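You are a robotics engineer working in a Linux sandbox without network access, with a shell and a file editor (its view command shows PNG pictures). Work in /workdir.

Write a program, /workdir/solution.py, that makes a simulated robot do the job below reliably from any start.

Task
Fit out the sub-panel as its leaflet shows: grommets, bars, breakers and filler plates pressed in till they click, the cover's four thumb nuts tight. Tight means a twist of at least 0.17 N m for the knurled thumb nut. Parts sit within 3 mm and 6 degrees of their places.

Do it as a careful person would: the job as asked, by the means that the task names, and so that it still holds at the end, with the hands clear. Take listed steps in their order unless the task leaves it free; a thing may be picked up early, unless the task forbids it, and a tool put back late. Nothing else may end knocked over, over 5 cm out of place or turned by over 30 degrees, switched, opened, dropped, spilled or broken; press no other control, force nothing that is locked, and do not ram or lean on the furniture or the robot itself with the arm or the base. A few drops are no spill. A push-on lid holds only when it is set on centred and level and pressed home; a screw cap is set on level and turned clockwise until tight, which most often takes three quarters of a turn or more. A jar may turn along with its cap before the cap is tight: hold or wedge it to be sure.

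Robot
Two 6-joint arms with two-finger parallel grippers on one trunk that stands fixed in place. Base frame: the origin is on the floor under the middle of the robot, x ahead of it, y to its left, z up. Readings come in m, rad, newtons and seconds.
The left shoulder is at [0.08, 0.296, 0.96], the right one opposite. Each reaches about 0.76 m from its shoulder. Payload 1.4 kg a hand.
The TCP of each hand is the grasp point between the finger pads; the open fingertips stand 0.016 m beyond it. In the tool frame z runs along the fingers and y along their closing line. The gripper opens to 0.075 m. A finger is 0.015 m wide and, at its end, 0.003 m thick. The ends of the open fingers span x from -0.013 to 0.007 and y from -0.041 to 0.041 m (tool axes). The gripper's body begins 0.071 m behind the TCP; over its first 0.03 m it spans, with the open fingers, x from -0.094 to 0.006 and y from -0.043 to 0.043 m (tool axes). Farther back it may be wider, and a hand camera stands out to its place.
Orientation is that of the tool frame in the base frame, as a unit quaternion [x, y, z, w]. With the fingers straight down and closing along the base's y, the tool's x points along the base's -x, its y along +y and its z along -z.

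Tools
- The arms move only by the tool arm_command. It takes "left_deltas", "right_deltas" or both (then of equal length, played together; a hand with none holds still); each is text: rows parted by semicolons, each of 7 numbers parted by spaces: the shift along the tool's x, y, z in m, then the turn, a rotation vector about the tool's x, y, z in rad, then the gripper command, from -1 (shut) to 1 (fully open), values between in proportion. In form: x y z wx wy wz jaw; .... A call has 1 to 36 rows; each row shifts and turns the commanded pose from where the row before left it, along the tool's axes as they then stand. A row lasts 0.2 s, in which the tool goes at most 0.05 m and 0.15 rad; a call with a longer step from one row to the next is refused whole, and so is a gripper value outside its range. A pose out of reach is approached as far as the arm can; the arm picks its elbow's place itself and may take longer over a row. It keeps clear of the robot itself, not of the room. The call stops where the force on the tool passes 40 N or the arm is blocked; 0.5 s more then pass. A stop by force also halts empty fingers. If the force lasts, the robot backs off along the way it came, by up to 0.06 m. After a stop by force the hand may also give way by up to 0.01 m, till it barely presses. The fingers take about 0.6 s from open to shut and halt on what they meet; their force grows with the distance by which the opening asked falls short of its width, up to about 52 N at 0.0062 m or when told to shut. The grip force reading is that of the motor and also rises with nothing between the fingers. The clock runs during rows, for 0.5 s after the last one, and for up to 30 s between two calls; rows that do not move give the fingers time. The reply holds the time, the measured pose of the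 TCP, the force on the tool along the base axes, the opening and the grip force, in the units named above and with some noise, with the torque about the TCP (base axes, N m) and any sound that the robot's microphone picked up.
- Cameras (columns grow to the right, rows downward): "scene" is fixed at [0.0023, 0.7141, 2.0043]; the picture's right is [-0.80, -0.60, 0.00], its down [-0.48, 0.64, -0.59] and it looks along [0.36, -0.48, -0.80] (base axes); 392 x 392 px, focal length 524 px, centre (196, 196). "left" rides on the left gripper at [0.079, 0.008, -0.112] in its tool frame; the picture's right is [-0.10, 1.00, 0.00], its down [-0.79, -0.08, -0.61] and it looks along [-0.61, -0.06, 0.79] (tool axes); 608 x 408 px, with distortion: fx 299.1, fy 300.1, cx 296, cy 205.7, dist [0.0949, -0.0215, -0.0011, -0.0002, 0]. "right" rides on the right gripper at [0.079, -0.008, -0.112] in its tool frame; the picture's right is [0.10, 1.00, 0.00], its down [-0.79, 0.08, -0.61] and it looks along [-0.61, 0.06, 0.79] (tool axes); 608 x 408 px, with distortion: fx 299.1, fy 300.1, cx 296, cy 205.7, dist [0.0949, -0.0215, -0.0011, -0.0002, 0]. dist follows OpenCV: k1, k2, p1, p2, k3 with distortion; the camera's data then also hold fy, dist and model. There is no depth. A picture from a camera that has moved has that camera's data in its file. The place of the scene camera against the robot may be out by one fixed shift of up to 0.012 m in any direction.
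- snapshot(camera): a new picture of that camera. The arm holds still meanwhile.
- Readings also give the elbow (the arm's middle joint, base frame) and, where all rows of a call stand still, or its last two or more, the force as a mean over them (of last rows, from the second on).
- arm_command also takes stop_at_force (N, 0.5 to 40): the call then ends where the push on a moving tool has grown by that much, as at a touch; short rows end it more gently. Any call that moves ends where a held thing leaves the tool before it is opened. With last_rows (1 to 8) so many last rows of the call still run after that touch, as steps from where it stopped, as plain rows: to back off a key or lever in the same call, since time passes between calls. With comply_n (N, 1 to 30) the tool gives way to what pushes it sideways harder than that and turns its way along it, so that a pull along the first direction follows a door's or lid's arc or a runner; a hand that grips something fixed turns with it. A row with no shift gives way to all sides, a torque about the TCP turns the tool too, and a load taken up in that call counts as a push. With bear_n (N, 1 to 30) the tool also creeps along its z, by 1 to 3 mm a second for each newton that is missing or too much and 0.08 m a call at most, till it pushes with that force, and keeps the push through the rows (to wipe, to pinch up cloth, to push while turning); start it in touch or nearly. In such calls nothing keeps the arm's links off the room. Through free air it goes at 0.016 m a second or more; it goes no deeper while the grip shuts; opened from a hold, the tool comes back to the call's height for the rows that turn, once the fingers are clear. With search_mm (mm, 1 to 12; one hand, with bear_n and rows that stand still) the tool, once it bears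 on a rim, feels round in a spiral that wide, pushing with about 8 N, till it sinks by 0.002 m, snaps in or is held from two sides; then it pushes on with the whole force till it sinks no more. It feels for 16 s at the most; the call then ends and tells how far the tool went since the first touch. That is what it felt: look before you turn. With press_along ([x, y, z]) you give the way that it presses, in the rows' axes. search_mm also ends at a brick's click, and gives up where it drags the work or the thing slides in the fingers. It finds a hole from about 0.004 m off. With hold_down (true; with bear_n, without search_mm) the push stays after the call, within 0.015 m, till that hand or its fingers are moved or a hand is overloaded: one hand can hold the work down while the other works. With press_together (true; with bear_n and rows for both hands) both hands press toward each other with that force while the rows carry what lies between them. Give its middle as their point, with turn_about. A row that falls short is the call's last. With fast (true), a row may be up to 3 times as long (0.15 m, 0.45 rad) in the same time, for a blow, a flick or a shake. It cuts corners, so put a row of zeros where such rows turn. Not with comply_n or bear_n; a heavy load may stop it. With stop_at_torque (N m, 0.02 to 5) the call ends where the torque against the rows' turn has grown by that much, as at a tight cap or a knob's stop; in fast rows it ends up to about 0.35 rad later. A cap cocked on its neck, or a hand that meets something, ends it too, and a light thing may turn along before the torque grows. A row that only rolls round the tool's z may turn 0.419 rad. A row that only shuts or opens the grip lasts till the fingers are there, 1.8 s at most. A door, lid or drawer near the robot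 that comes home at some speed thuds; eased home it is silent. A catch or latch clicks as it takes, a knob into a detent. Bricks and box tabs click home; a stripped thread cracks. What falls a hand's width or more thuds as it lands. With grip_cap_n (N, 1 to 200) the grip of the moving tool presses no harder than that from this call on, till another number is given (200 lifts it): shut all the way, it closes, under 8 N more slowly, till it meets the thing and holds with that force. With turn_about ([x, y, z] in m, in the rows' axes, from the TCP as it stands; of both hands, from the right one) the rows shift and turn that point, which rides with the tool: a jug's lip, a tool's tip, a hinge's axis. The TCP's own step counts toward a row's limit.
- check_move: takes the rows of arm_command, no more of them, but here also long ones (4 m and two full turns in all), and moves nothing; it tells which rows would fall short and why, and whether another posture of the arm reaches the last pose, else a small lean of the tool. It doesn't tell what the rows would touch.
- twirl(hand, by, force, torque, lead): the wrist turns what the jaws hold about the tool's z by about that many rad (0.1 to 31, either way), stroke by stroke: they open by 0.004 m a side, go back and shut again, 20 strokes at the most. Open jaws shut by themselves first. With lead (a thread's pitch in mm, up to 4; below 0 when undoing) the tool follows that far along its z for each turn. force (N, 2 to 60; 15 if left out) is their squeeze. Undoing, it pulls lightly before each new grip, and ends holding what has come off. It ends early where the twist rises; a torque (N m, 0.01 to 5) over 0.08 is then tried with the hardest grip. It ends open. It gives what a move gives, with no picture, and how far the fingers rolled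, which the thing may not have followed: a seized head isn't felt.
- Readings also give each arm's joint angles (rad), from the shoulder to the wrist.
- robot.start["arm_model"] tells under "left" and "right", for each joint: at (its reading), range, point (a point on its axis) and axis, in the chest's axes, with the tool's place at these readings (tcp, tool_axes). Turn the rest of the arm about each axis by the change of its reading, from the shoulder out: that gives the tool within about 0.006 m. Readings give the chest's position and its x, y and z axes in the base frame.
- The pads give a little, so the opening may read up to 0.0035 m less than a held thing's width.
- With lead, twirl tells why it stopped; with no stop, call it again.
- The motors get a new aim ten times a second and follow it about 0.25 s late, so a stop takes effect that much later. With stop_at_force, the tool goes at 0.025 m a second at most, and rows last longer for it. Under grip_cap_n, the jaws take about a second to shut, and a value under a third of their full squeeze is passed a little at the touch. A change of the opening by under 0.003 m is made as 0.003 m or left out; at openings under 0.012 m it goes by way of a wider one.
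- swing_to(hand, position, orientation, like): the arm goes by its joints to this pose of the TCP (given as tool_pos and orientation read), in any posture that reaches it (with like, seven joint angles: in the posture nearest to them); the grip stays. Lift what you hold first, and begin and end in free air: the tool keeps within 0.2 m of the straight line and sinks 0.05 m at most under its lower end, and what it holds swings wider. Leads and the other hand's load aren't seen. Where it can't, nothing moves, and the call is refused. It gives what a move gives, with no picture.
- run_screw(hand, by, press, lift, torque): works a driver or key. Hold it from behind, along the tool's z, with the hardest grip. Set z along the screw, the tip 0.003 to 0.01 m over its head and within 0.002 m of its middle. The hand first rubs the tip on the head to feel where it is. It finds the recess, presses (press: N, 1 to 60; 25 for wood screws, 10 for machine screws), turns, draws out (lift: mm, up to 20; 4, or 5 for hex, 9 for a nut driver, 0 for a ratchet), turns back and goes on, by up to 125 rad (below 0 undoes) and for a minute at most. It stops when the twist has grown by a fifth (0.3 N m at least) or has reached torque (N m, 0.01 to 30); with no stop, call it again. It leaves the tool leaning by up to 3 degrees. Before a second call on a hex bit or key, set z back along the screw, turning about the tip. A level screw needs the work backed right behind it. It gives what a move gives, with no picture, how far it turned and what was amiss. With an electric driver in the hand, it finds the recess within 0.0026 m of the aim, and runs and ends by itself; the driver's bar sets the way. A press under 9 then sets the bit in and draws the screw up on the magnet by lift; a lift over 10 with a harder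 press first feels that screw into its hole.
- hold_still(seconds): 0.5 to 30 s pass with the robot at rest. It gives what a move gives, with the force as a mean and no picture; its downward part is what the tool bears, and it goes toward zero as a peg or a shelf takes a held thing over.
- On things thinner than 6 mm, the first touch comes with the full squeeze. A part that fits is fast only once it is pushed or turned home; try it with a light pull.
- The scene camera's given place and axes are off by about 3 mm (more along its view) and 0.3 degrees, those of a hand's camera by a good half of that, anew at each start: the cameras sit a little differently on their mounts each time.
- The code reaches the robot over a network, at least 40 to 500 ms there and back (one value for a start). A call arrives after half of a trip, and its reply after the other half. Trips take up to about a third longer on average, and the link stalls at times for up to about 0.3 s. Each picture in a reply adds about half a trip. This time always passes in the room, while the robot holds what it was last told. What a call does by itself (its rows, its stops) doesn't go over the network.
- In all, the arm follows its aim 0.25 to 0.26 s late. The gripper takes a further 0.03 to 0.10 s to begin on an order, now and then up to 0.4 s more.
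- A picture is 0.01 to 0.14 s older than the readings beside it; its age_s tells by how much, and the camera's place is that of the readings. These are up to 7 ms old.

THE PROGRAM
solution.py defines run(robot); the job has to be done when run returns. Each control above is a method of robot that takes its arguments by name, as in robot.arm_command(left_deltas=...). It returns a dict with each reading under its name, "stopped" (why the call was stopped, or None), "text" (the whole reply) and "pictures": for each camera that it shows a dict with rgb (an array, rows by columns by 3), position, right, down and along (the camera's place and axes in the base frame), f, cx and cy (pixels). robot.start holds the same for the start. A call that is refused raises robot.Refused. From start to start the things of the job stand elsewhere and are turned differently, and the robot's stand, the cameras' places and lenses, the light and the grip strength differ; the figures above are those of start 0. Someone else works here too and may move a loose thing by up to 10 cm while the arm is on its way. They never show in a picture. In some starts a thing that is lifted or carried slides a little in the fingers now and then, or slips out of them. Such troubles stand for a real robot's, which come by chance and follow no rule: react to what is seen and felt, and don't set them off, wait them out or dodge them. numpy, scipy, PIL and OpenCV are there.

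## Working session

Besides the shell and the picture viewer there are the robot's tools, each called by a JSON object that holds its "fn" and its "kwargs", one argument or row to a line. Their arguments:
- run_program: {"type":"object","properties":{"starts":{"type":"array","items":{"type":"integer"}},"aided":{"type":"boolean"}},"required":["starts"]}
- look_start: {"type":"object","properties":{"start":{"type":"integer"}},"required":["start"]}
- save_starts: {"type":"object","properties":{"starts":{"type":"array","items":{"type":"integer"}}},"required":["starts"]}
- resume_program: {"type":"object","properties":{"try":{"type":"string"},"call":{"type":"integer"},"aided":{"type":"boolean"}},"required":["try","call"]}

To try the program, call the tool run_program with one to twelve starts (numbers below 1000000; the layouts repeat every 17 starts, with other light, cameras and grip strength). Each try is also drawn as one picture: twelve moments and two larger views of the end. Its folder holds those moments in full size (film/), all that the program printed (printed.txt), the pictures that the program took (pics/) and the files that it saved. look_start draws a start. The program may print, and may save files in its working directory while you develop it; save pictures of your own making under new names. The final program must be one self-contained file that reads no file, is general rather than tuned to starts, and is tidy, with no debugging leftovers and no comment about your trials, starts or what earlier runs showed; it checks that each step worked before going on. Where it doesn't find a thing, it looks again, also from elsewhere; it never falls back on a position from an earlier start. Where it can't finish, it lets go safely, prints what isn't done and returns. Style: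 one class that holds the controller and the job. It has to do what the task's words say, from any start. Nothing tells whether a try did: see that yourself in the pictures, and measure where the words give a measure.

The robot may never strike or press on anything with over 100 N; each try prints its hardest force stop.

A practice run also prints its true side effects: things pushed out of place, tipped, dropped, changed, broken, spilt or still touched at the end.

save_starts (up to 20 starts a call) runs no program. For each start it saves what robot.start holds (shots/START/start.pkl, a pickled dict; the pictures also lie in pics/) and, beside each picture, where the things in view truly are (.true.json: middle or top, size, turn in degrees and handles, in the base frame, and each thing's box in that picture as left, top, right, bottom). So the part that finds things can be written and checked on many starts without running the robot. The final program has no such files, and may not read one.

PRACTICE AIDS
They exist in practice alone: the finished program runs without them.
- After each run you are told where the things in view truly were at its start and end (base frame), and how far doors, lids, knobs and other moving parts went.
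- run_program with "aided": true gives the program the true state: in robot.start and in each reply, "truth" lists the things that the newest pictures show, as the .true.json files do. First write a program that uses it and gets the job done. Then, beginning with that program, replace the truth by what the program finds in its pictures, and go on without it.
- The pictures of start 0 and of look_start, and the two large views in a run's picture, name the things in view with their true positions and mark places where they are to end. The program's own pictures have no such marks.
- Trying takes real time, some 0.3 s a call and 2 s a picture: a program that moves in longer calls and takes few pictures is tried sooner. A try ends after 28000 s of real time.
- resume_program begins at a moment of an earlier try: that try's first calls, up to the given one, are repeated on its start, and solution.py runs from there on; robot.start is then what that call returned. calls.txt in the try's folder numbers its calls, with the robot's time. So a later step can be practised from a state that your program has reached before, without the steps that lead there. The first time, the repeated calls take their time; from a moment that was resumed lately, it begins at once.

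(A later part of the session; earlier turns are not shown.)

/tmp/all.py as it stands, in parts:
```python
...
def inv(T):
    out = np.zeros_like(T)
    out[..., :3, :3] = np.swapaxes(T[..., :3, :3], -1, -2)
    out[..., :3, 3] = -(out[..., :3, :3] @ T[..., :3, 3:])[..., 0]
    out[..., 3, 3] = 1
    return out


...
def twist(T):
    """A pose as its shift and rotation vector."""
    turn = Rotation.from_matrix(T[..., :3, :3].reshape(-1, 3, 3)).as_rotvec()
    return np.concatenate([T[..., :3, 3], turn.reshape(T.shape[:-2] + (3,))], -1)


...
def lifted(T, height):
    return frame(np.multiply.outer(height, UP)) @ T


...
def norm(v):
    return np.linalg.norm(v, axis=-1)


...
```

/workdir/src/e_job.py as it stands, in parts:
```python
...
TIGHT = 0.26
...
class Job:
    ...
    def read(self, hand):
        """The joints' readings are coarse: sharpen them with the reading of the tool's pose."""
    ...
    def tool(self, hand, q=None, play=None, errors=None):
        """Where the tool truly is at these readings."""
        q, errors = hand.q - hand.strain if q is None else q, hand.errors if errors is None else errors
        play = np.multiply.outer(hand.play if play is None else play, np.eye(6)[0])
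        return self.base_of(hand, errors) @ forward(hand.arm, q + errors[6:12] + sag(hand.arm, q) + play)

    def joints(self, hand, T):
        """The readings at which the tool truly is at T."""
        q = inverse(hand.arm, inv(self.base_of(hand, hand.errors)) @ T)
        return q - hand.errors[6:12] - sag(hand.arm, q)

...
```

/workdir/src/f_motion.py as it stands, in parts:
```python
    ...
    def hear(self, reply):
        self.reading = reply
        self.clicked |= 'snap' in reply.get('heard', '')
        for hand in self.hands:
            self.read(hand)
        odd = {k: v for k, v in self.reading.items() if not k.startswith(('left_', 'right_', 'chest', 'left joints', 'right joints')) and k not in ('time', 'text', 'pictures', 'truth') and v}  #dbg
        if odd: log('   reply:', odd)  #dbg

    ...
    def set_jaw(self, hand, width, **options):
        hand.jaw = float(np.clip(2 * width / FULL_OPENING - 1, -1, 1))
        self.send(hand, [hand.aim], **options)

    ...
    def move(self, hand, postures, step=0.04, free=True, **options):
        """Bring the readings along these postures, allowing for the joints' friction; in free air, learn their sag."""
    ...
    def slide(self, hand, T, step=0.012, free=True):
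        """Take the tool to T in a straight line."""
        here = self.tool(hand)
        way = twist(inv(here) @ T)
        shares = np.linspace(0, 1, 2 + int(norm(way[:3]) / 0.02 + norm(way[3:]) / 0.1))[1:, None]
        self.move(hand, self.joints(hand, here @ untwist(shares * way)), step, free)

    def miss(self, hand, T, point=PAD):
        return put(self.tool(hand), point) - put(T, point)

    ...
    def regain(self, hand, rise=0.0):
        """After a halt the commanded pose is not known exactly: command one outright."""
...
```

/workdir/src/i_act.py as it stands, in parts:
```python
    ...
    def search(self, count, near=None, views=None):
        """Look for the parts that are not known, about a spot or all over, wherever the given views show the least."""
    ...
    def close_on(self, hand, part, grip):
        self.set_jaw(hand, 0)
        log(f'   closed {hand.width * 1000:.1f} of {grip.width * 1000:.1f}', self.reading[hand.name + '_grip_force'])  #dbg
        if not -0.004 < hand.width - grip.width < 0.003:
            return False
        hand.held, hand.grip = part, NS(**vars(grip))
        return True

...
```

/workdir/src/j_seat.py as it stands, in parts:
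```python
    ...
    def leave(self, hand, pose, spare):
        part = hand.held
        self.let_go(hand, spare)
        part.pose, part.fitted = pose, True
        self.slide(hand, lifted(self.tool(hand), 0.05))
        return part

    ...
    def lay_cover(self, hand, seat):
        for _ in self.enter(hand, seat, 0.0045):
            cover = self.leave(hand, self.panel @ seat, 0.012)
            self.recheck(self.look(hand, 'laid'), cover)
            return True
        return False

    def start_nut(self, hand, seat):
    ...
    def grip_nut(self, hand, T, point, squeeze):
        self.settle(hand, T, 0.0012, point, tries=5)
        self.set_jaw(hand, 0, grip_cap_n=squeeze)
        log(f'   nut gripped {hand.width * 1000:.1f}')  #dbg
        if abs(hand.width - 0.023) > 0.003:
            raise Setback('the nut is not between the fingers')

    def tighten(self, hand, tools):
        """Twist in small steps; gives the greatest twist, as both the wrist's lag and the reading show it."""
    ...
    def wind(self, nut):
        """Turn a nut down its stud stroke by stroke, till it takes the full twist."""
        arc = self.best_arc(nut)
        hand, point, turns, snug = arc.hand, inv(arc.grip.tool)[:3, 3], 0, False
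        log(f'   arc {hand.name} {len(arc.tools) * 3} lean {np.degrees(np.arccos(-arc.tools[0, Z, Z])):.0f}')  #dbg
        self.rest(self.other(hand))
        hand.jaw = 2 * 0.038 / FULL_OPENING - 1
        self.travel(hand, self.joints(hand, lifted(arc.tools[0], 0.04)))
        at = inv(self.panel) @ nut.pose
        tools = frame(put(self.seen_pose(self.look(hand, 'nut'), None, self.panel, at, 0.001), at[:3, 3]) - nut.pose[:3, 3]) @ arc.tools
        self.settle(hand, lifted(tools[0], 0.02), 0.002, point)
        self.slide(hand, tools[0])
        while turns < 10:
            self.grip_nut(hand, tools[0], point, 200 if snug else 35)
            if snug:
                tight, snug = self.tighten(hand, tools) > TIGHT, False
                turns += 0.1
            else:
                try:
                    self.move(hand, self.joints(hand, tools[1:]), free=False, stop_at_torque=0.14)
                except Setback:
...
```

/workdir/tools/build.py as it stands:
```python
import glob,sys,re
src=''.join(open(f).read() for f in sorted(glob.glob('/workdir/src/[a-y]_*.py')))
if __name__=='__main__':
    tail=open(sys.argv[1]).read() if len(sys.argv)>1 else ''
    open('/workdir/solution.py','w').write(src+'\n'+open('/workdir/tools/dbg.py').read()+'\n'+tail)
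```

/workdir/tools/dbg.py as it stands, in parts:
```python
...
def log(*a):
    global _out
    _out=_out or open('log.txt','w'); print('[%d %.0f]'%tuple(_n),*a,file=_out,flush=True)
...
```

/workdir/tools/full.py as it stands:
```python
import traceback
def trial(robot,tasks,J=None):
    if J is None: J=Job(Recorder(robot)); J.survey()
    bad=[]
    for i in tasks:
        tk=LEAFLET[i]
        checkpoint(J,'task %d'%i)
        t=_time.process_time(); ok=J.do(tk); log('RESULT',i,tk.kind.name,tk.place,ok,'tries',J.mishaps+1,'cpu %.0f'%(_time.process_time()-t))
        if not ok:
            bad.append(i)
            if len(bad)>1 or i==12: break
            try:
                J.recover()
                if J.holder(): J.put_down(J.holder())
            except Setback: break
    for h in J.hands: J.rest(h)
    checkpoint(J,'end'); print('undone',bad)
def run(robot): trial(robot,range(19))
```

```bash
cd /workdir; W=250 tools/lg 031 'view\|travel\|CHECK' | tail -120
```

```text
 reply: {'stopped': 'stopped in row 4 (right hand): the torque grew by the amount asked; the commanded pose is now the measured one', 'stopped in row 4 (right hand)': 'the torque grew by the amount asked; the commanded pose is now the measured one
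 stroke 3.5 [0.13 -0.18 -0.01] [-2. -4. 1. -1. 1. -2.] [-0.1 -1.8 0.5]
 regain [0. -5. 3. -5. 1. -2.] None
 settle 0.9/1 [-0.9 0.1 0.6]
 nut gripped 22.3
 tighten 0.06/0.07 0.01/0.05 0.08/0.02 0.05/0.12 0.06/0.05 0.03/-0.01 0.07/0.06 0.08/-0.02 0.09/0.03 0.08/0.05 0.10/0.10
 settle 1.2/-1 1.7/-1 1.3/-0 1.1/-1 [-1. 0.6 -1.]
 nut gripped 22.5
 reply: {'stopped': 'stopped in row 29 (right hand): the torque grew by the amount asked; the commanded pose is now the measured one', 'stopped in row 29 (right hand)': 'the torque grew by the amount asked; the commanded pose is now the measured o
 stroke 3.7 [0. -0.04 -0.03] [-1. -2. -3. 3. 2. -1.] [-0.5 -0.4 -1.]
 regain [-1. -2. -1. -0. 2. -1.] None
 settle 2.6/1 2.2/3 2.3/2 1.2/1 0.7/-0 [-0.3 -0.7 -0.]
 nut gripped 22.7
 tighten 0.09/0.06 0.04/0.03 0.05/0.07 0.09/0.03 0.11/0.05 0.11/0.07 0.09/0.03 0.08/0.06 0.08/0.04 0.13/0.04 0.10/0.03
 settle 1.5/-0 2.6/-1 1.5/-0 1.0/0 [-0.3 0.9 0.]
 nut gripped 22.9
 stroke 4.5 [-0.03 -0.28 0.05] [1. -22. 10. -7. -5. 14.] [-1.3 1. -2.6]
 settle 2.5/-1 0.9/-1 [0.6 -0.7 -0.6]
 nut gripped 22.7
 reply: {'stopped': 'stopped in row 7 (right hand): the torque grew by the amount asked; the commanded pose is now the measured one', 'stopped in row 7 (right hand)': 'the torque grew by the amount asked; the commanded pose is now the measured one
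 stroke 5.1 [0.04 -0.2 -0.03] [-0. -3. 5. -1. -0. -3.] [-0.6 -2.1 0.3]
 regain [-0. -3. 5. -1. 1. -5.] None
 settle 2.5/-0 1.0/-1 [-1. 0.3 -0.6]
 nut gripped 22.3
 tighten 0.04/0.06 0.08/0.05 -0.00/0.06 0.11/-0.01 0.06/0.00 0.05/0.04 0.07/0.05 0.03/0.05 0.09/0.01 0.06/-0.02 0.04/0.07
 settle 1.9/-2 1.4/-2 3.6/1 2.1/-1 1.4/-1 [-0.7 0.8 -1.3]
 nut gripped 22.7
 reply: {'stopped': 'stopped in row 6 (right hand): the torque grew by the amount asked; the commanded pose is now the measured one', 'stopped in row 6 (right hand)': 'the torque grew by the amount asked; the commanded pose is now the measured one
 stroke 5.4 [0.12 -0.14 -0.01] [-0. -5. 4. -1. 2. -1.] [-0.9 -0.7 -1.2]
 regain [-1. -5. 3. -1. 2. -3.] None
 settle 1.2/-0 1.8/0 0.5/0 [-0. 0.5 0.2]
 nut gripped 22.3
 tighten 0.02/0.09 0.07/0.08 0.12/0.04 0.05/0.08 0.06/0.08 0.14/0.10 0.07/0.08 0.10/0.04 0.04/0.08 0.06/0.06 0.04/0.03
 settle 1.1/-0 [0.4 1. -0.1]
 nut gripped 22.3
 reply: {'stopped': 'stopped in row 32 (right hand): the torque grew by the amount asked; the commanded pose is now the measured one', 'stopped in row 32 (right hand)': 'the torque grew by the amount asked; the commanded pose is now the measured o
 stroke 5.7 [0.01 0.11 -0.04] [-1. -4. 2. -5. -1. -1.] [-1. -0.4 -1.6]
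 regain [0. -3. -0. 3. 0. -1.] None
 settle 2.3/1 2.1/1 0.6/1 [0.5 0.3 1.1]
 nut gripped 22.1
 tighten 0.04/0.05 0.05/0.06 0.08/0.08 0.05/0.02 0.06/0.04 0.00/0.05 0.00/0.05 0.03/0.08 0.08/0.04 0.01/0.06 -0.01/0.04
 settle 1.3/-0 1.0/-1 [-0.7 0.6 -0.8]
 nut gripped 22.3
 stroke 6.5 [-0.05 0.09 0.07] [0. -12. -3. 4. -5. 9.] [-1.6 1.2 -0.6]
 settle 1.9/-0 1.9/-1 1.1/-1 [0.9 -0.7 -1.1]
 nut gripped 22.9
 reply: {'stopped': 'stopped in row 7 (right hand): the torque grew by the amount asked; the commanded pose is now the measured one', 'stopped in row 7 (right hand)': 'the torque grew by the amount asked; the commanded pose is now the measured one
 stroke 7.1 [0. -0.16 -0.01] [0. -8. 9. -3. -1. -2.] [-0.5 -1.5 -0.8]
 regain [-0. -8. 10. -5. -0. -2.] None
 settle 1.4/-0 1.7/1 0.7/1 [0.1 0.7 0.8]
 nut gripped 22.7
 tighten 0.09/0.04 0.17/0.11 0.24/0.13 0.25/0.26 0.23/0.25 0.19/0.14 0.18/0.15 0.29/0.21 0.37/0.32
 wound 7.4 True
 RESULT 14 thumb nut stud 2 True tries 1 cpu 7
 pick filler plate left depth 0 value 0.64 then seat [0.404 0.249 0.75]
 recheck filler plate 0.53 182/526 [-0.8 -0.9 -1.] [-0. 0. -17.]
 settle 1.6/1 1.5/2 1.4/0 [-1.4 -0.2 0.2]
 settle 0.4/1 [-0.4 0.2 1.2]
 closed 10.6 of 11.2 60.2
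 held 0.47 102 [-1. -0.3 -0.2 0.5 35. -3.3]
 held 0.59 102 [1.1 -0.6 -6.2 1.4 20.9 -4.7]
 seat left depth 0 value 0.90
 held 0.77 103 [0.2 -0.1 -0.3 -0.7 1.7 -1.]
 local 0.54 132 [-0.5 0.3 0.3 -0.2 0.5 0.6]
 local 0.59 365 [-1.4 -0.3 1. 4.7 -0.7 1.7]
 settle 2.2/1 1.8/1 0.8/1 [-0.1 -0.8 1.1]
 held 0.60 103 [0.2 -0. -0.4 -1.2 -1.8 -1.3]
 local 0.88 36 [0.1 -0.4 -0.6 -1.2 -0.7 0.3]
 local 0.52 384 [-0.1 0.7 1. 1.2 -0.8 -0.4]
 settle 1.3/-1 0.8/-1 [-0.5 -0.6 -1.5]
 settle 0.8/0 [-0.5 -0.6 0.]
 down 8 2.2 0.9 10.1 | 2.0 0.9 8.0 | 2.9 1.3 6.2 | 2.6 1.4 6.2 | 2.9 1.5 5.9 | *2.2 0.0 5.6 | *2.6 -0.2 5.7 |
 settle 2.6/-5 1.9/-4 1.7/-3 2.4/4 2.7/5 1.4/1 [-1.1 -0.9 1.2]
 held 0.56 103 [0.1 -0.1 -0.2 0.3 0.6 -0.2]
 local 0.56 385 [0.4 0.1 1. 1.5 -0.5 -1.]
 settle 0.7/0 [-0.2 0.7 0.]
 down 7 -0.3 -0.4 7.7 | 1.9 1.0 7.5 | 1.6 1.5 5.8 | 1.6 2.5 6.2 | 1.2 2.3 5.8 | *0.2 1.0 5.9 | *1.0 0.2 5.8 |
 settle 2.3/-5 1.1/-2 [-0.2 -1.1 -1.7]
 held 0.52 102 [0.1 -0. -0.2 0.3 -4.1 0.3]
 local 0.54 385 [0.7 -0.3 2.4 2.9 -0.7 -0.4]
 settle 2.3/0 1.2/0 0.8/-0 1.8/-2 1.3/-2 0.9/-2 1.4/0 1.2/0 [-0.4 -1. 0.1]
 down 6 0.4 -0.8 7.4 | 0.5 -0.5 5.2 | 0.5 -0.5 5.1 | 0.8 -0.3 5.1 | *0.9 -0.2 5.4 | *1.0 -0.5 5.4 |
 settle 0.6/-5 2.5/-3 0.6/-1 [-0.5 0.3 -0.6]
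 held 0.55 102 [0. -0. 0.1 0.2 -2.2 0.6]
 local 0.57 393 [0. 0.6 -0.1 1.3 1.4 -0.5]
 settle 2.8/0 1.7/-1 1.8/1 1.4/1 1.5/1 2.5/0 2.5/0 2.1/-0 [-2.3 0.2 -2.1]
 down 10 2.4 1.7 4.4 | 2.0 1.8 4.2 | 2.2 1.4 1.0 | 1.9 1.2 0.5 | 2.4 2.1 0.2 | *1.7 1.3 1.1 | *2.0 1.3 1.0 |
 thrust 12 [0. 1.4 2.3] [0.3 0.1 0.1] False
 reply: {'heard': 'snap'}
 thrust 18 [-0.7 0.8 -0.1] [0.3 0.1 0.1] True
 RESULT 17 filler plate slot 9 True tries 1 cpu 3
 pick filler plate left depth 1 value 0.31 then stand [0.244 0.315 0.75]
 recheck filler plate 0.79 98/526 [1. 0. -0.2] [0. -0. 10.]
 settle 1.4/-0 [1.4 -0.2 -0.]
 settle 0.5/-0 [-0.3 0.4 -0.]
 closed 11.0 of 11.2 59.9
 held 0.62 83 [1.5 -0.4 -1. 2.3 -19.1 -3.]
 stand left depth 1 value 0.32
 settle 1.0/1 [0.9 -0.2 0.9]
 recheck filler plate 0.60 112/526 [-0.4 0.5 -0.] [-0. -0. 2.]
 pick filler plate right depth 0 value 0.64 then seat [0.401 0.231 0.749]
 recheck filler plate 0.51 182/526 [-1. -2.1 -1.2] [-0. 0. -7.]
 settle 1.3/1 [-0.6 1.2 1.1]
 settle 2.1/2 1.4/1 1.0/2 [-0.7 0.7 2.]
 closed 10.6 of 11.2 60.4
 held 0.53 101 [0.7 0.1 -1.7 -0.4 25.5 1.1]
 seat right depth 0 value 0.90
 held 0.69 98 [1. -0.1 -2.8 0.4 -14.4 1.]
 local 0.33 54 [0.3 -0.5 -0.9 -1.5 -1.8 0.5]
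 local 0.60 364 [1.1 -1.2 0.5 1.6 -2.8 1.6]
 settle 0.9/-1 [0. -0.9 -1.2]
 held 0.56 98 [0.3 -0.1 -0.8 0.3 0.6 -0.3]
 local 0.57 363 [1.6 -0.4 0.5 -0.4 -4.1 1.5]
 settle 1.7/-2 2.4/-2 0.8/-2 [-0.5 -0.7 -2.]
 settle 0.8/0 1.1/-1 1.1/0 1.6/-0 1.2/-0 1.5/0 1.5/0 1.6/2 [0.6 -1. 1.9]
 down 12 0.5 2.3 4.9 | 0.4 2.7 4.5 | 1.4 3.0 1.2 | 0.6 3.9 1.1 | 0.5 4.0 0.9 | *0.2 3.2 1.2 | *0.1 3.4 1.4 |
 thrust 12 [0.9 0.4 0.8] [0.3 -0.2 -0.3] False
 reply: {'heard': 'snap'}
 thrust 18 [1. 0.1 -0.] [0.3 -0.3 -0.2] True
 RESULT 18 filler plate slot 10 True tries 1 cpu 3
```

```bash
cd /workdir; python3 - <<'EOF'
def sub(f,a,b,n=1):
    s=open(f).read(); assert a in s,(f,a); open(f,'w').write(s.replace(a,b,n))
def cut(f,a,b,new):
    s=open(f).read(); i=s.index(a); j=s.index(b,i+1) if b else len(s); open(f,'w').write(s[:i]+new+s[j:])
j='src/j_seat.py'
cut(j,"        while turns < 10:",None,'''        while nut.turns < limit:
            self.grip_nut(hand, tools[0], point, 35 if nut.turns < 5 and not snug else 200)
            if snug:
                tight, snug = self.tighten(hand, tools) > TIGHT, False
            else:
                try:
                    self.move(hand, self.joints(hand, tools[1:]), free=False, stop_at_torque=0.22 if nut.turns > 5 else 0.35)
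                    snug = nut.turns > 7
                except Setback:
                    snug = True
                log(f'   stroke {nut.turns:.1f}', hand.moment, ((hand.aim - hand.q) * 1000).round(), (self.miss(hand, tools[0], point) * 1000).round(1))  #dbg
            done = norm(twist(inv(tools) @ self.tool(hand))[:, 3:]).argmin()
            nut.turns += (done + 1) / 120
            self.set_jaw(hand, 0.038, grip_cap_n=200)
            if hand.astray:
                self.regain(hand)
            if tight:
                break
            self.move(hand, self.joints(hand, tools[done::-1]))
        self.slide(hand, lifted(self.tool(hand), 0.05))
        log(f'   wound {nut.turns:.1f}', tight)  #dbg
        return tight
''')
sub(j,"hand, point, turns, snug = arc.hand, inv(arc.grip.tool)[:3, 3], 0, False","hand, point, limit, snug, tight = arc.hand, inv(arc.grip.tool)[:3, 3], max(9, nut.turns + 3), False, False")
sub(j,"            self.leave(hand, self.panel @ seat, 0.012)\n            return True\n        return False\n\n    # ---","            self.leave(hand, self.panel @ seat, 0.012).turns = 0\n            return True\n        return False\n\n    # ---")
sub('src/f_motion.py',"if odd: log('   reply:', odd)","if odd: log('   reply:', odd.get('stopped', '')[:70], odd.get('heard', ''), [k for k in odd if not k.startswith(('stopped', 'heard'))] or '')")
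sub('src/i_act.py',"        self.set_jaw(hand, 0)\n","        self.set_jaw(hand, 0, grip_cap_n=200)\n")
EOF
python3 tools/build.py tools/full.py
```

```text
(no output)
```

{"fn": "run_program", "kwargs": {
  "starts": [6,8,10,11]
}}

```text
start 6: the program ran to its end; ended at 3761 s after 2044 calls; force stops 0; side effects: none; picture: runs/032_start6/film.png
truly, at the start (base frame, m): panel cover middle [0.368, -0.357, 0.751], turned 13.0 degrees; cable grommet middle [0.32, 0.493, 0.75], turned 137.0 degrees; cable grommet middle [0.289, -0.171, 0.75], turned 81.0 degrees; cable grommet middle [0.204, 0.077, 0.75], turned -67.0 degrees; neutral bar middle [0.323, 0.344, 0.748], turned 103.0 degrees; ground bar middle [0.421, 0.469, 0.748], turned 134.0 degrees; twenty amp breaker middle [0.506, 0.194, 0.777], turned -121.0 degrees; fifteen amp breaker middle [0.482, 0.257, 0.777], turned -95.0 degrees; fifteen amp breaker middle [0.527, 0.34, 0.752], turned -112.0 degrees; twenty amp breaker middle [0.529, 0.443, 0.752], turned -160.0 degrees; fifteen amp breaker middle [0.242, 0.015, 0.752], turned 56.0 degrees; twenty amp breaker middle [0.285, 0.192, 0.752], turned 32.0 degrees; thirty amp breaker middle [0.408, 0.349, 0.766], turned 82.0 degrees; knurled thumb nut middle [0.287, -0.036, 0.747], turned 99.0 degrees; knurled thumb nut middle [0.202, -0.048, 0.747], turned -14.0 degrees; knurled thumb nut middle [0.256, 0.101, 0.747], turned 64.0 degrees
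truly, at the end (base frame, m): panel cover middle [0.421, -0.031, 0.835], turned -90.0 degrees; cable grommet middle [0.501, -0.105, 0.764], turned 11.0 degrees; twenty amp breaker middle [0.438, 0.036, 0.81], turned -90.0 degrees; fifteen amp breaker middle [0.438, 0.009, 0.81], turned -90.0 degrees; fifteen amp breaker middle [0.438, -0.069, 0.81], turned -90.0 degrees; twenty amp breaker middle [0.438, -0.043, 0.81], turned -90.0 degrees; fifteen amp breaker middle [0.241, 0.009, 0.752], turned 59.0 degrees; twenty amp breaker middle [0.438, -0.017, 0.81], turned -90.0 degrees; thirty amp breaker middle [0.438, 0.075, 0.81], turned -90.0 degrees; knurled thumb nut middle [0.333, -0.177, 0.833], turned -159.0 degrees; knurled thumb nut middle [0.333, 0.117, 0.833], turned 157.0 degrees; knurled thumb nut middle [0.507, 0.117, 0.833], turned 57.0 degrees; filler plate middle [0.439, -0.123, 0.828], turned 90.0 degrees; filler plate middle [0.22, -0.008, 0.774], turned -8.0 degrees
undone [11, 18]

start 8: the program ran to its end; ended at 3600 s after 1782 calls; force stops 0; side effects: none; picture: runs/032_start8/film.png
truly, at the start (base frame, m): panel cover middle [0.425, -0.414, 0.751], turned 172.0 degrees; cable grommet middle [0.394, 0.187, 0.75], turned -28.0 degrees; cable grommet middle [0.273, 0.123, 0.75], turned -82.0 degrees; cable grommet middle [0.353, -0.231, 0.75], turned 169.0 degrees; neutral bar middle [0.339, 0.216, 0.751], turned -76.0 degrees; ground bar middle [0.598, 0.468, 0.748], turned 138.0 degrees; twenty amp breaker middle [0.453, 0.377, 0.752], turned 87.0 degrees; fifteen amp breaker middle [0.601, 0.233, 0.752], turned -102.0 degrees; fifteen amp breaker middle [0.575, 0.352, 0.752], turned 169.0 degrees; twenty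 amp breaker middle [0.416, 0.456, 0.777], turned 63.0 degrees; fifteen amp breaker middle [0.477, 0.178, 0.777], turned -84.0 degrees; twenty amp breaker middle [0.313, 0.433, 0.752], turned -12.0 degrees; thirty amp breaker middle [0.454, 0.274, 0.766], turned -38.0 degrees; knurled thumb nut middle [0.293, 0.062, 0.747], turned -58.0 degrees; knurled thumb nut middle [0.321, -0.096, 0.747], turned -54.0 degrees; knurled thumb nut middle [0.292, -0.025, 0.747], turned 90.0 degrees
truly, at the end (base frame, m): panel cover middle [0.471, -0.03, 0.835], turned -90.0 degrees; twenty amp breaker middle [0.488, -0.017, 0.81], turned -91.0 degrees; fifteen amp breaker middle [0.488, -0.095, 0.81], turned -90.0 degrees; fifteen amp breaker middle [0.488, -0.069, 0.81], turned -90.0 degrees; twenty amp breaker middle [0.488, 0.036, 0.81], turned -90.0 degrees; fifteen amp breaker middle [0.488, 0.009, 0.81], turned -90.0 degrees; twenty amp breaker middle [0.488, -0.043, 0.81], turned -90.0 degrees; thirty amp breaker middle [0.488, 0.075, 0.81], turned -90.0 degrees; knurled thumb nut middle [0.557, 0.117, 0.833], turned -137.0 degrees; knurled thumb nut middle [0.383, 0.117, 0.833], turned 143.0 degrees; knurled thumb nut middle [0.34, 0.016, 0.747], turned -174.0 degrees; filler plate middle [0.489, -0.122, 0.828], turned -90.0 degrees; filler plate middle [0.489, -0.148, 0.828], turned -90.0 degrees
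undone [15]

start 10: the program ran to its end; ended at 3701 s after 1959 calls; force stops 0; side effects: sp breaker2 is still touched; picture: runs/032_start10/film.png
truly, at the start (base frame, m): panel cover middle [0.44, -0.435, 0.751], turned -10.0 degrees; cable grommet middle [0.327, -0.214, 0.75], turned 85.0 degrees; cable grommet middle [0.33, 0.137, 0.75], turned 3.0 degrees; cable grommet middle [0.394, -0.228, 0.75], turned 175.0 degrees; neutral bar middle [0.315, 0.467, 0.748], turned -55.0 degrees; ground bar middle [0.355, 0.354, 0.751], turned -90.0 degrees; twenty amp breaker middle [0.287, 0.356, 0.752], turned 90.0 degrees; fifteen amp breaker middle [0.435, 0.485, 0.752], turned -67.0 degrees; fifteen amp breaker middle [0.387, 0.189, 0.777], turned -170.0 degrees; twenty amp breaker middle [0.602, 0.392, 0.752], turned -152.0 degrees; fifteen amp breaker middle [0.478, 0.192, 0.752], turned 163.0 degrees; twenty amp breaker middle [0.394, 0.271, 0.752], turned 104.0 degrees; thirty amp breaker middle [0.41, 0.383, 0.766], turned 171.0 degrees; knurled thumb nut middle [0.29, 0.251, 0.747], turned -70.0 degrees; knurled thumb nut middle [0.293, -0.01, 0.747], turned 86.0 degrees; knurled thumb nut middle [0.319, 0.072, 0.747], turned 165.0 degrees
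truly, at the end (base frame, m): panel cover middle [0.44, -0.435, 0.751], turned -10.0 degrees; neutral bar middle [0.406, 0.035, 0.776], turned -89.0 degrees; ground bar middle [0.406, -0.095, 0.776], turned 90.0 degrees; twenty amp breaker middle [0.488, -0.017, 0.81], turned -90.0 degrees; fifteen amp breaker middle [0.488, 0.009, 0.81], turned -90.0 degrees; fifteen amp breaker middle [0.204, 0.3, 0.964], turned -90.0 degrees; twenty amp breaker middle [0.488, -0.043, 0.81], turned -91.0 degrees; fifteen amp breaker middle [0.449, -0.103, 0.791], turned -180.0 degrees; twenty amp breaker middle [0.488, 0.036, 0.81], turned -90.0 degrees; thirty amp breaker middle [0.488, 0.075, 0.81], turned -90.0 degrees; knurled thumb nut middle [0.293, -0.01, 0.747], turned 86.0 degrees; knurled thumb nut middle [0.319, 0.072, 0.747], turned 165.0 degrees; knurled thumb nut middle [0.273, 0.057, 0.747], turned -5.0 degrees
truly, parts that move: return carton back top flap turns from 90 (shut) to 0 (open) degrees: 0 at the start, 0 to 0 on the way, 0 at the end; return carton front top flap turns from 90 (shut) to 0 (open) degrees: 0 at the start, 0 to 0 on the way, 0 at the end
undone [10, 11]

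start 11: the program ran to its end; ended at 3449 s after 2397 calls; force stops 0; side effects: sp cover is still touched; picture: runs/032_start11/film.png
truly, at the start (base frame, m): panel cover middle [0.417, -0.332, 0.751], turned 2.0 degrees; cable grommet middle [0.464, 0.303, 0.75], turned 60.0 degrees; cable grommet middle [0.331, -0.03, 0.75], turned 125.0 degrees; cable grommet middle [0.3, 0.039, 0.75], turned -32.0 degrees; neutral bar middle [0.563, 0.516, 0.748], turned -7.0 degrees; ground bar middle [0.31, 0.345, 0.748], turned 138.0 degrees; twenty amp breaker middle [0.579, 0.233, 0.777], turned -95.0 degrees; fifteen amp breaker middle [0.583, 0.297, 0.777], turned -107.0 degrees; fifteen amp breaker middle [0.621, 0.402, 0.777], turned 177.0 degrees; twenty amp breaker middle [0.552, 0.426, 0.777], turned -90.0 degrees; fifteen amp breaker middle [0.447, 0.24, 0.752], turned 18.0 degrees; twenty amp breaker middle [0.458, 0.375, 0.752], turned -76.0 degrees; thirty amp breaker middle [0.391, 0.509, 0.766], turned -37.0 degrees; knurled thumb nut middle [0.28, -0.104, 0.747], turned -116.0 degrees; knurled thumb nut middle [0.369, -0.172, 0.747], turned 69.0 degrees; knurled thumb nut middle [0.318, 0.089, 0.747], turned -163.0 degrees
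truly, at the end (base frame, m): panel cover middle [0.228, -0.325, 0.982], turned -177.0 degrees; cable grommet middle [0.551, -0.055, 0.764], turned 144.0 degrees; cable grommet middle [0.551, 0.095, 0.764], turned 68.0 degrees; neutral bar middle [0.406, 0.085, 0.776], turned -90.0 degrees; ground bar middle [0.406, -0.045, 0.776], turned 90.0 degrees; twenty amp breaker middle [0.488, 0.033, 0.81], turned -90.0 degrees; fifteen amp breaker middle [0.488, 0.059, 0.81], turned -90.0 degrees; fifteen amp breaker middle [0.488, -0.046, 0.81], turned -90.0 degrees; twenty amp breaker middle [0.488, 0.085, 0.81], turned -90.0 degrees; fifteen amp breaker middle [0.488, -0.019, 0.81], turned -90.0 degrees; twenty amp breaker middle [0.405, -0.022, 0.805], turned -180.0 degrees; thirty amp breaker middle [0.488, 0.125, 0.81], turned -90.0 degrees; knurled thumb nut middle [0.28, -0.104, 0.747], turned -116.0 degrees; knurled thumb nut middle [0.369, -0.172, 0.747], turned 69.0 degrees; knurled thumb nut middle [0.318, 0.089, 0.747], turned -163.0 degrees; knurled thumb nut middle [0.355, 0.223, 0.747], turned -150.0 degrees
undone [8, 12]
```

```bash
cd /workdir; for d in runs/032*; do echo == $d; grep -h "RESULT\|SETBACK\|FAILED\|FORGET\|SEARCH" $d/log.txt | cut -c1-130 | tr -s ' '; tail -3 $d/printed.txt; done
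```

```text
== runs/032_start10
[24 25] SEARCH 4 None ['30 A breaker', '20 A breaker']
[32 60] SEARCH 4 None ['20 A breaker']
[174 263] RESULT 0 grommet hole 1 True tries 1 cpu 6
[240 358] RESULT 1 grommet hole 2 True tries 1 cpu 3
[294 436] RESULT 2 grommet hole 3 True tries 1 cpu 3
[345 519] RESULT 3 neutral bar the white seat True tries 1 cpu 4
[402 610] RESULT 4 ground bar the green seat True tries 1 cpu 6
[454 712] RESULT 5 30 A breaker slots 1 and 2 True tries 1 cpu 7
[518 845] RESULT 6 20 A breaker slot 3 True tries 1 cpu 33
[566 925] RESULT 7 20 A breaker slot 5 True tries 1 cpu 3
[566 925] SETBACK slot 6 no 20 A breaker within reach
[566 925] SEARCH 8 None ['20 A breaker']
[587 973] SETBACK slot 6 no 20 A breaker within reach
[587 973] SEARCH 12 None ['cover', '20 A breaker', '15 A breaker', 'filler plate', 'thumb nut']
[688 1213] RESULT 8 20 A breaker slot 6 True tries 3 cpu 75
[693 1284] FORGET 15 A breaker [ 0.664 -0.419 0.778]
[693 1284] SEARCH 2 [ 0.6643778 -0.41873746 0.7775 ] ['15 A breaker', 'filler plate']
[797 1481] RESULT 9 15 A breaker slot 4 True tries 1 cpu 132
[899 1775] SETBACK slot 7 the part was not brought to its seat
[979 2032] SETBACK slot 7 the part was not brought to its seat
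[1099 2346] SETBACK slot 7 row 20 steps farther than a row can; nothing moved
[1101 2366] SETBACK slot 7 stopped in row 13 (left hand): the held thing left the tool; the commanded pose is now the measured one
[1101 2366] FORGET 15 A breaker [ 0.486 -0.071 0.879]
[1102 2367] SEARCH 3 [ 0.26142141 -0.07511702 0.82321717] ['15 A breaker', 'filler plate']
[1108 2380] SETBACK slot 7 no 15 A breaker within reach
[1108 2380] SEARCH 12 None ['cover', '15 A breaker', 'filler plate', 'thumb nut']
[1153 2514] SETBACK slot 7 no 15 A breaker within reach
[1153 2514] SEARCH 12 None ['cover', '15 A breaker', 'filler plate', 'thumb nut']
[1158 2527] SETBACK slot 7 row 22 (row 22: the arm would meet the other arm; short by 0.019 m and 0.035 rad)
[1158 2527] RESULT 10 15 A breaker slot 7 False tries 7 cpu 535
[1159 2528] SETBACK slot 8 no 15 A breaker within reach
[1159 2528] SEARCH 8 None ['cover', '15 A breaker', 'filler plate', 'thumb nut']
[1180 2575] SETBACK slot 8 no 15 A breaker within reach
[1180 2575] SEARCH 12 None ['cover', '15 A breaker', 'filler plate', 'thumb nut']
[1399 2916] FAILED slot 8
[1583 3166] FAILED slot 8
[1747 3396] FAILED slot 8
[1747 3396] SETBACK slot 8 there is no place to lay the part
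[1957 3697] FAILED slot 8
[1957 3697] RESULT 11 15 A breaker slot 8 False tries 7 cpu 39
undone [10, 11]
== runs/032_start11
[24 26] SEARCH 4 None ['cover', '20 A breaker', 'neutral bar', 'filler plate']
[124 200] RESULT 0 grommet hole 1 True tries 1 cpu 5
[173 274] RESULT 1 grommet hole 2 True tries 1 cpu 3
[254 403] RESULT 2 grommet hole 3 True tries 1 cpu 5
[261 417] SETBACK the white seat stopped in row 7 (left hand): the held thing left the tool; the commanded pose is now the measure
[261 417] FORGET neutral bar [0.563 0.508 0.748]
[262 418] SEARCH 3 [0.52673024 0.51426781 0.80079435] ['neutral bar']
[314 501] RESULT 3 neutral bar the white seat True tries 2 cpu 6
[323 520] FORGET ground bar [0.308 0.343 0.748]
[323 520] SETBACK the green seat the fingers missed the part
[323 520] SEARCH 3 [0.30645279 0.34181802 0.748 ] ['ground bar']
[383 615] RESULT 4 ground bar the green seat True tries 2 cpu 7
[450 720] RESULT 5 30 A breaker slots 1 and 2 True tries 1 cpu 7
[506 802] RESULT 6 20 A breaker slot 3 True tries 1 cpu 7
[548 860] RESULT 7 20 A breaker slot 5 True tries 1 cpu 2
[571 927] SETBACK slot 6 stopped in row 1 (right hand): the held thing left the tool; the commanded pose is now the measured one
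[572 928] FORGET 20 A breaker [0.399 0.02 0.99 ]
[572 928] SEARCH 3 [ 0.39549635 -0.02160562 1.00907486] ['20 A breaker']
[580 947] SETBACK slot 6 no 20 A breaker within reach
[580 947] SEARCH 12 None ['cover', '20 A breaker', '15 A breaker', 'filler plate', 'thumb nut']
[609 1007] SETBACK slot 6 no 20 A breaker within reach
[609 1007] SEARCH 12 None ['cover', '20 A breaker', '15 A breaker', 'filler plate', 'thumb nut']
[638 1074] SETBACK slot 6 no 20 A breaker within reach
[638 1074] SEARCH 12 None ['cover', '20 A breaker', '15 A breaker', 'filler plate', 'thumb nut']
[654 1120] SETBACK slot 6 row 23 (row 23: the arm would meet the other arm; short by 0.011 m and 0.035 rad)
[655 1121] SETBACK slot 6 no 20 A breaker within reach
[655 1121] SEARCH 12 None ['cover', '20 A breaker', '15 A breaker', 'filler plate', 'thumb nut']
[688 1190] SETBACK slot 6 no 20 A breaker within reach
[688 1190] RESULT 8 20 A breaker slot 6 False tries 7 cpu 62
[758 1297] RESULT 9 15 A breaker slot 4 True tries 1 cpu 8
[819 1402] RESULT 10 15 A breaker slot 7 True tries 1 cpu 6
[881 1520] RESULT 11 15 A breaker slot 8 True tries 1 cpu 20
[1121 1838] FAILED the studs
[1323 2082] FAILED the studs
[1552 2387] FAILED the studs
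[1758 2649] FAILED the studs
[1961 2906] FAILED the studs
[2194 3205] FAILED the studs
[2396 3444] FAILED the studs
[2396 3444] RESULT 12 cover the studs False tries 7 cpu 41
undone [8, 12]
== runs/032_start6
[68 102] RESULT 0 grommet hole 1 True tries 1 cpu 3
[70 110] FORGET filler plate [0.16 0.072 0.75 ]
[70 110] SEARCH 2 [0.21435675 0.08075962 0.75055 ] ['filler plate']
[167 255] RESULT 1 grommet hole 2 True tries 1 cpu 15
[194 301] SETBACK hole 3 row 1 (row 1: the arm can't take that pose from this posture; short by 0.0 m and 0.052 rad)
[197 310] SETBACK hole 3 row 18 (row 18: the arm would meet the other arm; short by 0.022 m and 0.035 rad)
[199 312] SETBACK hole 3 row 1 (row 1: the arm would meet the other arm; short by 0.006 m and 0.017 rad)
[275 426] RESULT 2 grommet hole 3 True tries 4 cpu 8
[337 513] RESULT 3 neutral bar the white seat True tries 1 cpu 4
[447 652] RESULT 4 ground bar the green seat True tries 1 cpu 6
[507 755] RESULT 5 30 A breaker slots 1 and 2 True tries 1 cpu 5
[551 828] RESULT 6 20 A breaker slot 3 True tries 1 cpu 8
[600 907] RESULT 7 20 A breaker slot 5 True tries 1 cpu 5
[614 943] FORGET 20 A breaker [0.538 0.452 0.752]
[614 943] SETBACK slot 6 the fingers missed the part
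[614 943] SEARCH 3 [0.53259885 0.45156492 0.75225 ] ['20 A breaker', 'filler plate']
[680 1065] RESULT 8 20 A breaker slot 6 True tries 2 cpu 34
[839 1296] FAILED slot 4
[889 1360] RESULT 9 15 A breaker slot 4 True tries 2 cpu 14
[968 1513] RESULT 10 15 A breaker slot 7 True tries 1 cpu 32
[968 1513] SETBACK slot 8 no 15 A breaker within reach
[968 1513] SEARCH 8 None []
[988 1556] SETBACK slot 8 no 15 A breaker within reach
[988 1556] SEARCH 12 None ['cover', '15 A breaker', 'filler plate', 'thumb nut']
[1017 1618] SETBACK slot 8 no 15 A breaker within reach
[1017 1618] SEARCH 12 None ['cover', '15 A breaker', 'filler plate', 'thumb nut']
[1049 1702] SETBACK slot 8 no 15 A breaker within reach
[1049 1702] SEARCH 12 None ['cover', '15 A breaker', 'filler plate', 'thumb nut']
[1079 1789] SETBACK slot 8 no 15 A breaker within reach
[1079 1789] SEARCH 12 None ['cover', '15 A breaker', 'filler plate', 'thumb nut']
[1102 1844] SETBACK slot 8 row 28 (row 28: the arm would meet the robot's body; short by 0.008 m and 0.105 rad)
[1103 1845] SETBACK slot 8 no 15 A breaker within reach
[1103 1845] RESULT 11 15 A breaker slot 8 False tries 7 cpu 45
[1103 1845] SETBACK the studs no cover within reach
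[1103 1845] SEARCH 8 None ['cover', '15 A breaker', 'filler plate', 'thumb nut']
[1216 2023] RESULT 12 cover the studs True tries 2 cpu 17
[1316 2271] RESULT 13 thumb nut stud 1 True tries 1 cpu 6
[1472 2582] RESULT 14 thumb nut stud 2 True tries 1 cpu 5
[1576 2832] RESULT 15 thumb nut stud 3 True tries 1 cpu 6
[1576 2832] SETBACK stud 4 no thumb nut within reach
[1576 2832] SEARCH 8 None ['15 A breaker', 'filler plate', 'thumb nut']
[1686 3131] RESULT 16 thumb nut stud 4 True tries 2 cpu 12
[1686 3131] SETBACK slot 9 no filler plate within reach
[1686 3131] SEARCH 8 None ['15 A breaker', 'filler plate']
[1856 3356] FAILED slot 9
[1873 3395] FORGET filler plate [ 0.242 -0.026 0.75 ]
[1873 3395] SEARCH 2 [ 0.24179391 -0.02638866 0.7495 ] ['15 A breaker', 'filler plate']
[1930 3504] RESULT 17 filler plate slot 9 True tries 3 cpu 19
[1930 3504] SETBACK slot 10 no filler plate within reach
[1930 3504] SEARCH 8 None ['15 A breaker', 'filler plate']
[1951 3547] SETBACK slot 10 no filler plate within reach
[1951 3547] SEARCH 12 None ['15 A breaker', 'filler plate']
[1952 3554] SETBACK slot 10 row 15 (row 15: the arm would meet the robot's body; short by 0.009 m and 0.0 rad)
[1953 3554] SETBACK slot 10 no filler plate within reach
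[1953 3554] SEARCH 12 None ['15 A breaker', 'filler plate']
[1982 3623] SETBACK slot 10 no filler plate within reach
[1982 3623] SEARCH 12 None ['15 A breaker', 'filler plate']
[2014 3688] SETBACK slot 10 no filler plate within reach
[2014 3688] SEARCH 12 None ['15 A breaker', 'filler plate']
[2043 3753] SETBACK slot 10 no filler plate within reach
[2043 3753] RESULT 18 filler plate slot 10 False tries 7 cpu 29
undone [11, 18]
== runs/032_start8
[24 32] SEARCH 4 None ['cover', '15 A breaker', 'neutral bar', 'filler plate']
[131 246] RESULT 0 grommet hole 1 True tries 1 cpu 4
[229 400] RESULT 1 grommet hole 2 True tries 1 cpu 4
[369 629] RESULT 2 grommet hole 3 True tries 1 cpu 6
[434 724] RESULT 3 neutral bar the white seat True tries 1 cpu 4
[445 749] FORGET ground bar [0.595 0.475 0.748]
[445 749] SETBACK the green seat the fingers missed the part
[445 749] SEARCH 3 [0.59110936 0.4746714 0.748 ] ['ground bar']
[496 846] RESULT 4 ground bar the green seat True tries 2 cpu 6
[509 879] FORGET 30 A breaker [0.454 0.276 0.765]
[509 879] SETBACK slots 1 and 2 the fingers missed the part
[509 879] SEARCH 3 [0.45263988 0.27753054 0.7641586 ] ['30 A breaker']
[527 918] FORGET 30 A breaker [0.477 0.268 0.765]
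[527 918] SETBACK slots 1 and 2 the fingers missed the part
[527 918] SEARCH 3 [0.47657209 0.26869066 0.7654 ] ['30 A breaker']
[546 959] FORGET 30 A breaker [0.495 0.26 0.765]
[546 959] SETBACK slots 1 and 2 the fingers missed the part
[546 959] SEARCH 3 [0.49470791 0.26108565 0.7654 ] ['30 A breaker']
[611 1080] RESULT 5 30 A breaker slots 1 and 2 True tries 4 cpu 15
[673 1221] RESULT 6 20 A breaker slot 3 True tries 1 cpu 50
[729 1331] RESULT 7 20 A breaker slot 5 True tries 1 cpu 5
[839 1593] RESULT 8 20 A breaker slot 6 True tries 1 cpu 41
[905 1728] RESULT 9 15 A breaker slot 4 True tries 1 cpu 46
[972 1863] RESULT 10 15 A breaker slot 7 True tries 1 cpu 27
[1064 2050] RESULT 11 15 A breaker slot 8 True tries 1 cpu 27
[1111 2121] RESULT 12 cover the studs True tries 1 cpu 3
[1209 2400] RESULT 13 thumb nut stud 1 True tries 1 cpu 7
[1427 2841] SETBACK stud 2 the nut is not between the fingers
[1494 2976] RESULT 14 thumb nut stud 2 True tries 2 cpu 8
[1494 2976] SETBACK stud 3 row 4 steps farther than a row can; nothing moved
[1494 2976] SETBACK stud 3 row 4 steps farther than a row can; nothing moved
[1494 2976] SETBACK stud 3 row 4 steps farther than a row can; nothing moved
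[1494 2976] SETBACK stud 3 row 4 steps farther than a row can; nothing moved
[1494 2976] SETBACK stud 3 row 4 steps farther than a row can; nothing moved
[1494 2976] SETBACK stud 3 row 4 steps farther than a row can; nothing moved
[1494 2976] SETBACK stud 3 row 4 steps farther than a row can; nothing moved
[1494 2976] RESULT 15 thumb nut stud 3 False tries 7 cpu 10
[1645 3369] RESULT 16 thumb nut stud 4 True tries 1 cpu 6
[1700 3469] RESULT 17 filler plate slot 9 True tries 1 cpu 8
[1774 3597] RESULT 18 filler plate slot 10 True tries 1 cpu 4
undone [15]
```

```bash
cd /workdir; cat > tools/seg <<'EOF'
#!/bin/bash
# seg RUN from to [exclude]
awk -v a=$2 -v b=$3 '{n=substr($1,2)+0} n>=a && n<=b' /workdir/runs/$1*/log.txt | grep -v "${4:-zzzz}" | sed 's/^\[\([0-9]*\) [0-9]*\]/\1/' | tr -s ' ' | sed 's/\[ /[/g; s/ \]/]/g' | cut -c1-${W:-150}
EOF
chmod +x tools/seg; tools/seg 032_start8 434 455 'travel\|CHECK'; echo; tools/seg 032_start8 496 560 'travel\|CHECK\|search\|panel'; echo;  tools/seg 032_start11 254 262 'travel\|CHECK'; tools/seg 032_start11 314 324 'travel\|CHECK'; echo; tools/seg 032_start6 600 615 'travel\|CHECK'
```

```text
434 RESULT 3 neutral bar the white seat True tries 1 cpu 4
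434 pick ground bar left depth 1 value 0.46 then hand over [0.591 0.475 0.748]
436 view 36 pick
436 recheck 15 A breaker 0.59 70/866 [4.2 -0.2 0.1] [0. -0. 0.]
436 recheck ground bar 0.75 213/836 [3.8 0.1 0.1] [0. -0. 5.]
436 identify ground bar [-2167. 0.]
439 settle 0.9/-2 0.7/-2 [-0.5 0.6 -1.6]
442 settle 2.8/10 5.5/4 0.9/-1 [0.6 -0.7 -1.5]
443 closed 0.0 of 22.0 39.5
445 FORGET ground bar [0.595 0.475 0.748]
445 SETBACK the green seat the fingers missed the part
445 SEARCH 3 [0.59110936 0.4746714 0.748] ['ground bar']
447 view 37 search
449 view 38 search
451 view 39 search
451 found ground bar [0.532 0.486 0.748] 0.73 28792
451 pick ground bar left depth 1 value 0.40 then hand over [0.532 0.486 0.748]
453 view 40 pick
453 recheck 15 A breaker 0.48 140/866 [-4.2 1.1 -0.6] [-0. -0. -5.]
453 recheck 20 A breaker 0.63 131/866 [1.6 0.3 -0.] [0. -0. -12.]
453 recheck 20 A breaker 0.48 255/866 [3.1 0.8 -0.9] [2. 1. -12.]
453 recheck ground bar 0.77 167/836 [-1.1 0.5 -0.1] [-0. -0. -4.]
453 identify ground bar [-1535. 0.]

496 RESULT 4 ground bar the green seat True tries 2 cpu 6
496 pick 30 A breaker left depth 1 value 0.33 then stand [0.453 0.278 0.764]
499 view 46 pick
499 recheck 15 A breaker 0.75 266/866 [6.1 -2.8 -1.] [0. 1. 5.]
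499 recheck 30 A breaker 0.65 366/1374 [1.4 -1.2 0.4] [0. -0. -11.]
499 recheck 20 A breaker 0.60 113/866 [3.6 -1. -1.6] [-0. 1. -9.]
499 recheck 15 A breaker 0.53 188/866 [1. -0.1 -0.4] [-0. 0. 13.]
499 identify 30 A breaker [0. -2581.]
501 settle 0.5/0 [-0.5 0.3 0.1]
506 settle 22.2/25 21.3/23 21.6/23 20.3/-16 [-9.3 -0.2 -9.3]
507 closed 0.0 of 10.4 38.2
509 FORGET 30 A breaker [0.454 0.276 0.765]
509 SETBACK slots 1 and 2 the fingers missed the part
509 SEARCH 3 [0.45263988 0.27753054 0.7641586] ['30 A breaker']
515 found 30 A breaker [0.477 0.269 0.765] 0.50 39185
515 pick 30 A breaker left depth 1 value 0.27 then stand [0.477 0.269 0.765]
517 view 50 pick
517 recheck 15 A breaker 0.71 264/866 [0.6 0.2 0.4] [0. 1. 3.]
517 recheck 15 A breaker 0.62 180/866 [2. -2.1 -0.1] [1. 0. 16.]
517 recheck 15 A breaker 0.61 160/866 [0.2 -1.2 -0.3] [-0. 0. -7.]
517 recheck 30 A breaker 0.65 352/1374 [0.4 -0.7 -0.1] [0. -1. 6.]
517 identify 30 A breaker [0. -2950.]
519 settle 1.1/0 [0.2 1.1 0.1]
524 settle 19.9/25 15.8/-15 5.7/-8 3.7/-4 [-0.3 1.1 -1.8]
525 closed 10.6 of 45.8 50.9
527 FORGET 30 A breaker [0.477 0.268 0.765]
527 SETBACK slots 1 and 2 the fingers missed the part
527 SEARCH 3 [0.47657209 0.26869066 0.7654] ['30 A breaker']
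533 found 30 A breaker [0.495 0.261 0.765] 0.57 37700
533 pick 30 A breaker left depth 1 value 0.33 then stand [0.495 0.261 0.765]
535 view 54 pick
535 recheck 15 A breaker 0.72 262/866 [-0.7 0.1 -0.3] [1. 0. -1.]
535 recheck 15 A breaker 0.67 134/866 [-1.5 0.4 -0.3] [0. 1. -44.]
535 recheck 15 A breaker 0.56 262/866 [0.2 -0.4 -0.5] [-0. 0. 10.]
535 recheck 30 A breaker 0.66 356/1374 [-0.1 -0.6 -0.3] [0. 0. 13.]
535 identify 30 A breaker [0. -2661.]
539 settle 1.8/1 2.5/1 0.9/0 [0.1 0.8 0.4]
543 settle 3.5/2 3.5/-0 2.9/-2 1.3/-1 [-1.3 -0. -1.1]
544 closed 0.0 of 10.4 39.2
546 FORGET 30 A breaker [0.495 0.26 0.765]
546 SETBACK slots 1 and 2 the fingers missed the part
546 SEARCH 3 [0.49470791 0.26108565 0.7654] ['30 A breaker']
552 found 30 A breaker [0.513 0.256 0.765] 0.54 32265
552 pick 30 A breaker left depth 1 value 0.30 then stand [0.513 0.256 0.765]
554 view 58 pick
554 recheck 15 A breaker 0.73 237/866 [-0.2 -0.2 -0.1] [1. 1. 1.]
554 recheck 15 A breaker 0.66 129/866 [-0.1 -0.3 -0.1] [0. 0. -9.]
554 recheck 15 A breaker 0.53 273/866 [0. -0.7 -0.1] [-0. -0. -4.]
554 recheck 30 A breaker 0.63 340/1374 [-0.3 -1. -0.3] [0. -0. 5.]
554 identify 30 A breaker [0. -2643.]
556 settle 0.3/-0 [0.2 0.2 -0.1]

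254 RESULT 2 grommet hole 3 True tries 1 cpu 5
254 pick neutral bar left depth 1 value 0.54 then hand over [0.563 0.51 0.748]
256 view 24 pick
256 recheck neutral bar 0.56 255/836 [0.1 -1.9 0.2] [0. -0. -3.]
256 identify neutral bar [0. -1227.]
258 settle 1.2/0 [-1.2 0.2 0.4]
259 settle 0.8/1 [0.7 0.3 0.5]
260 closed 22.0 of 22.0 52.2
261 reply: stopped in row 7 (left hand): the held thing left the tool; the comman 
261 SETBACK the white seat stopped in row 7 (left hand): the held thing left the tool; the commanded pose is now the measured one
261 FORGET neutral bar [0.563 0.508 0.748]
262 regain [-0. -13. 2. -7. -2. -2.] None
262 SEARCH 3 [0.52673024 0.51426781 0.80079435] ['neutral bar']
314 RESULT 3 neutral bar the white seat True tries 2 cpu 6
314 pick ground bar left depth 1 value 0.54 then hand over [0.306 0.342 0.748]
317 view 34 pick
317 recheck ground bar 0.76 176/836 [1.7 0.8 -0.] [-0. -0. -6.]
317 recheck filler plate 0.68 240/526 [0.9 -1.9 -0.2] [0. -0. 21.]
317 identify ground bar [-1434. 0.]
319 settle 1.5/1 [-1.5 -0.3 0.7]
320 settle 0.3/0 [0.3 0.2 0.4]
321 closed 0.0 of 22.0 39.2
323 FORGET ground bar [0.308 0.343 0.748]
323 SETBACK the green seat the fingers missed the part
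323 SEARCH 3 [0.30645279 0.34181802 0.748] ['ground bar']

600 RESULT 7 20 A breaker slot 5 True tries 1 cpu 5
600 pick 20 A breaker left depth 2 value 0.07 then hand over [0.533 0.452 0.752]
603 view 56 pick
603 recheck 20 A breaker 0.68 186/866 [5.3 0.1 -0.6] [0. 0. 16.]
603 identify 20 A breaker [0. -176. -250. -347.]
606 settle 1.9/1 0.5/-1 [-0.2 0.5 -1.3]
611 settle 3.9/4 3.3/2 2.2/1 1.5/1 [1.1 0.9 0.9]
612 closed 74.2 of 65.0 60.2
614 FORGET 20 A breaker [0.538 0.452 0.752]
614 SETBACK slot 6 the fingers missed the part
614 SEARCH 3 [0.53259885 0.45156492 0.75225] ['20 A breaker', 'filler plate']
```

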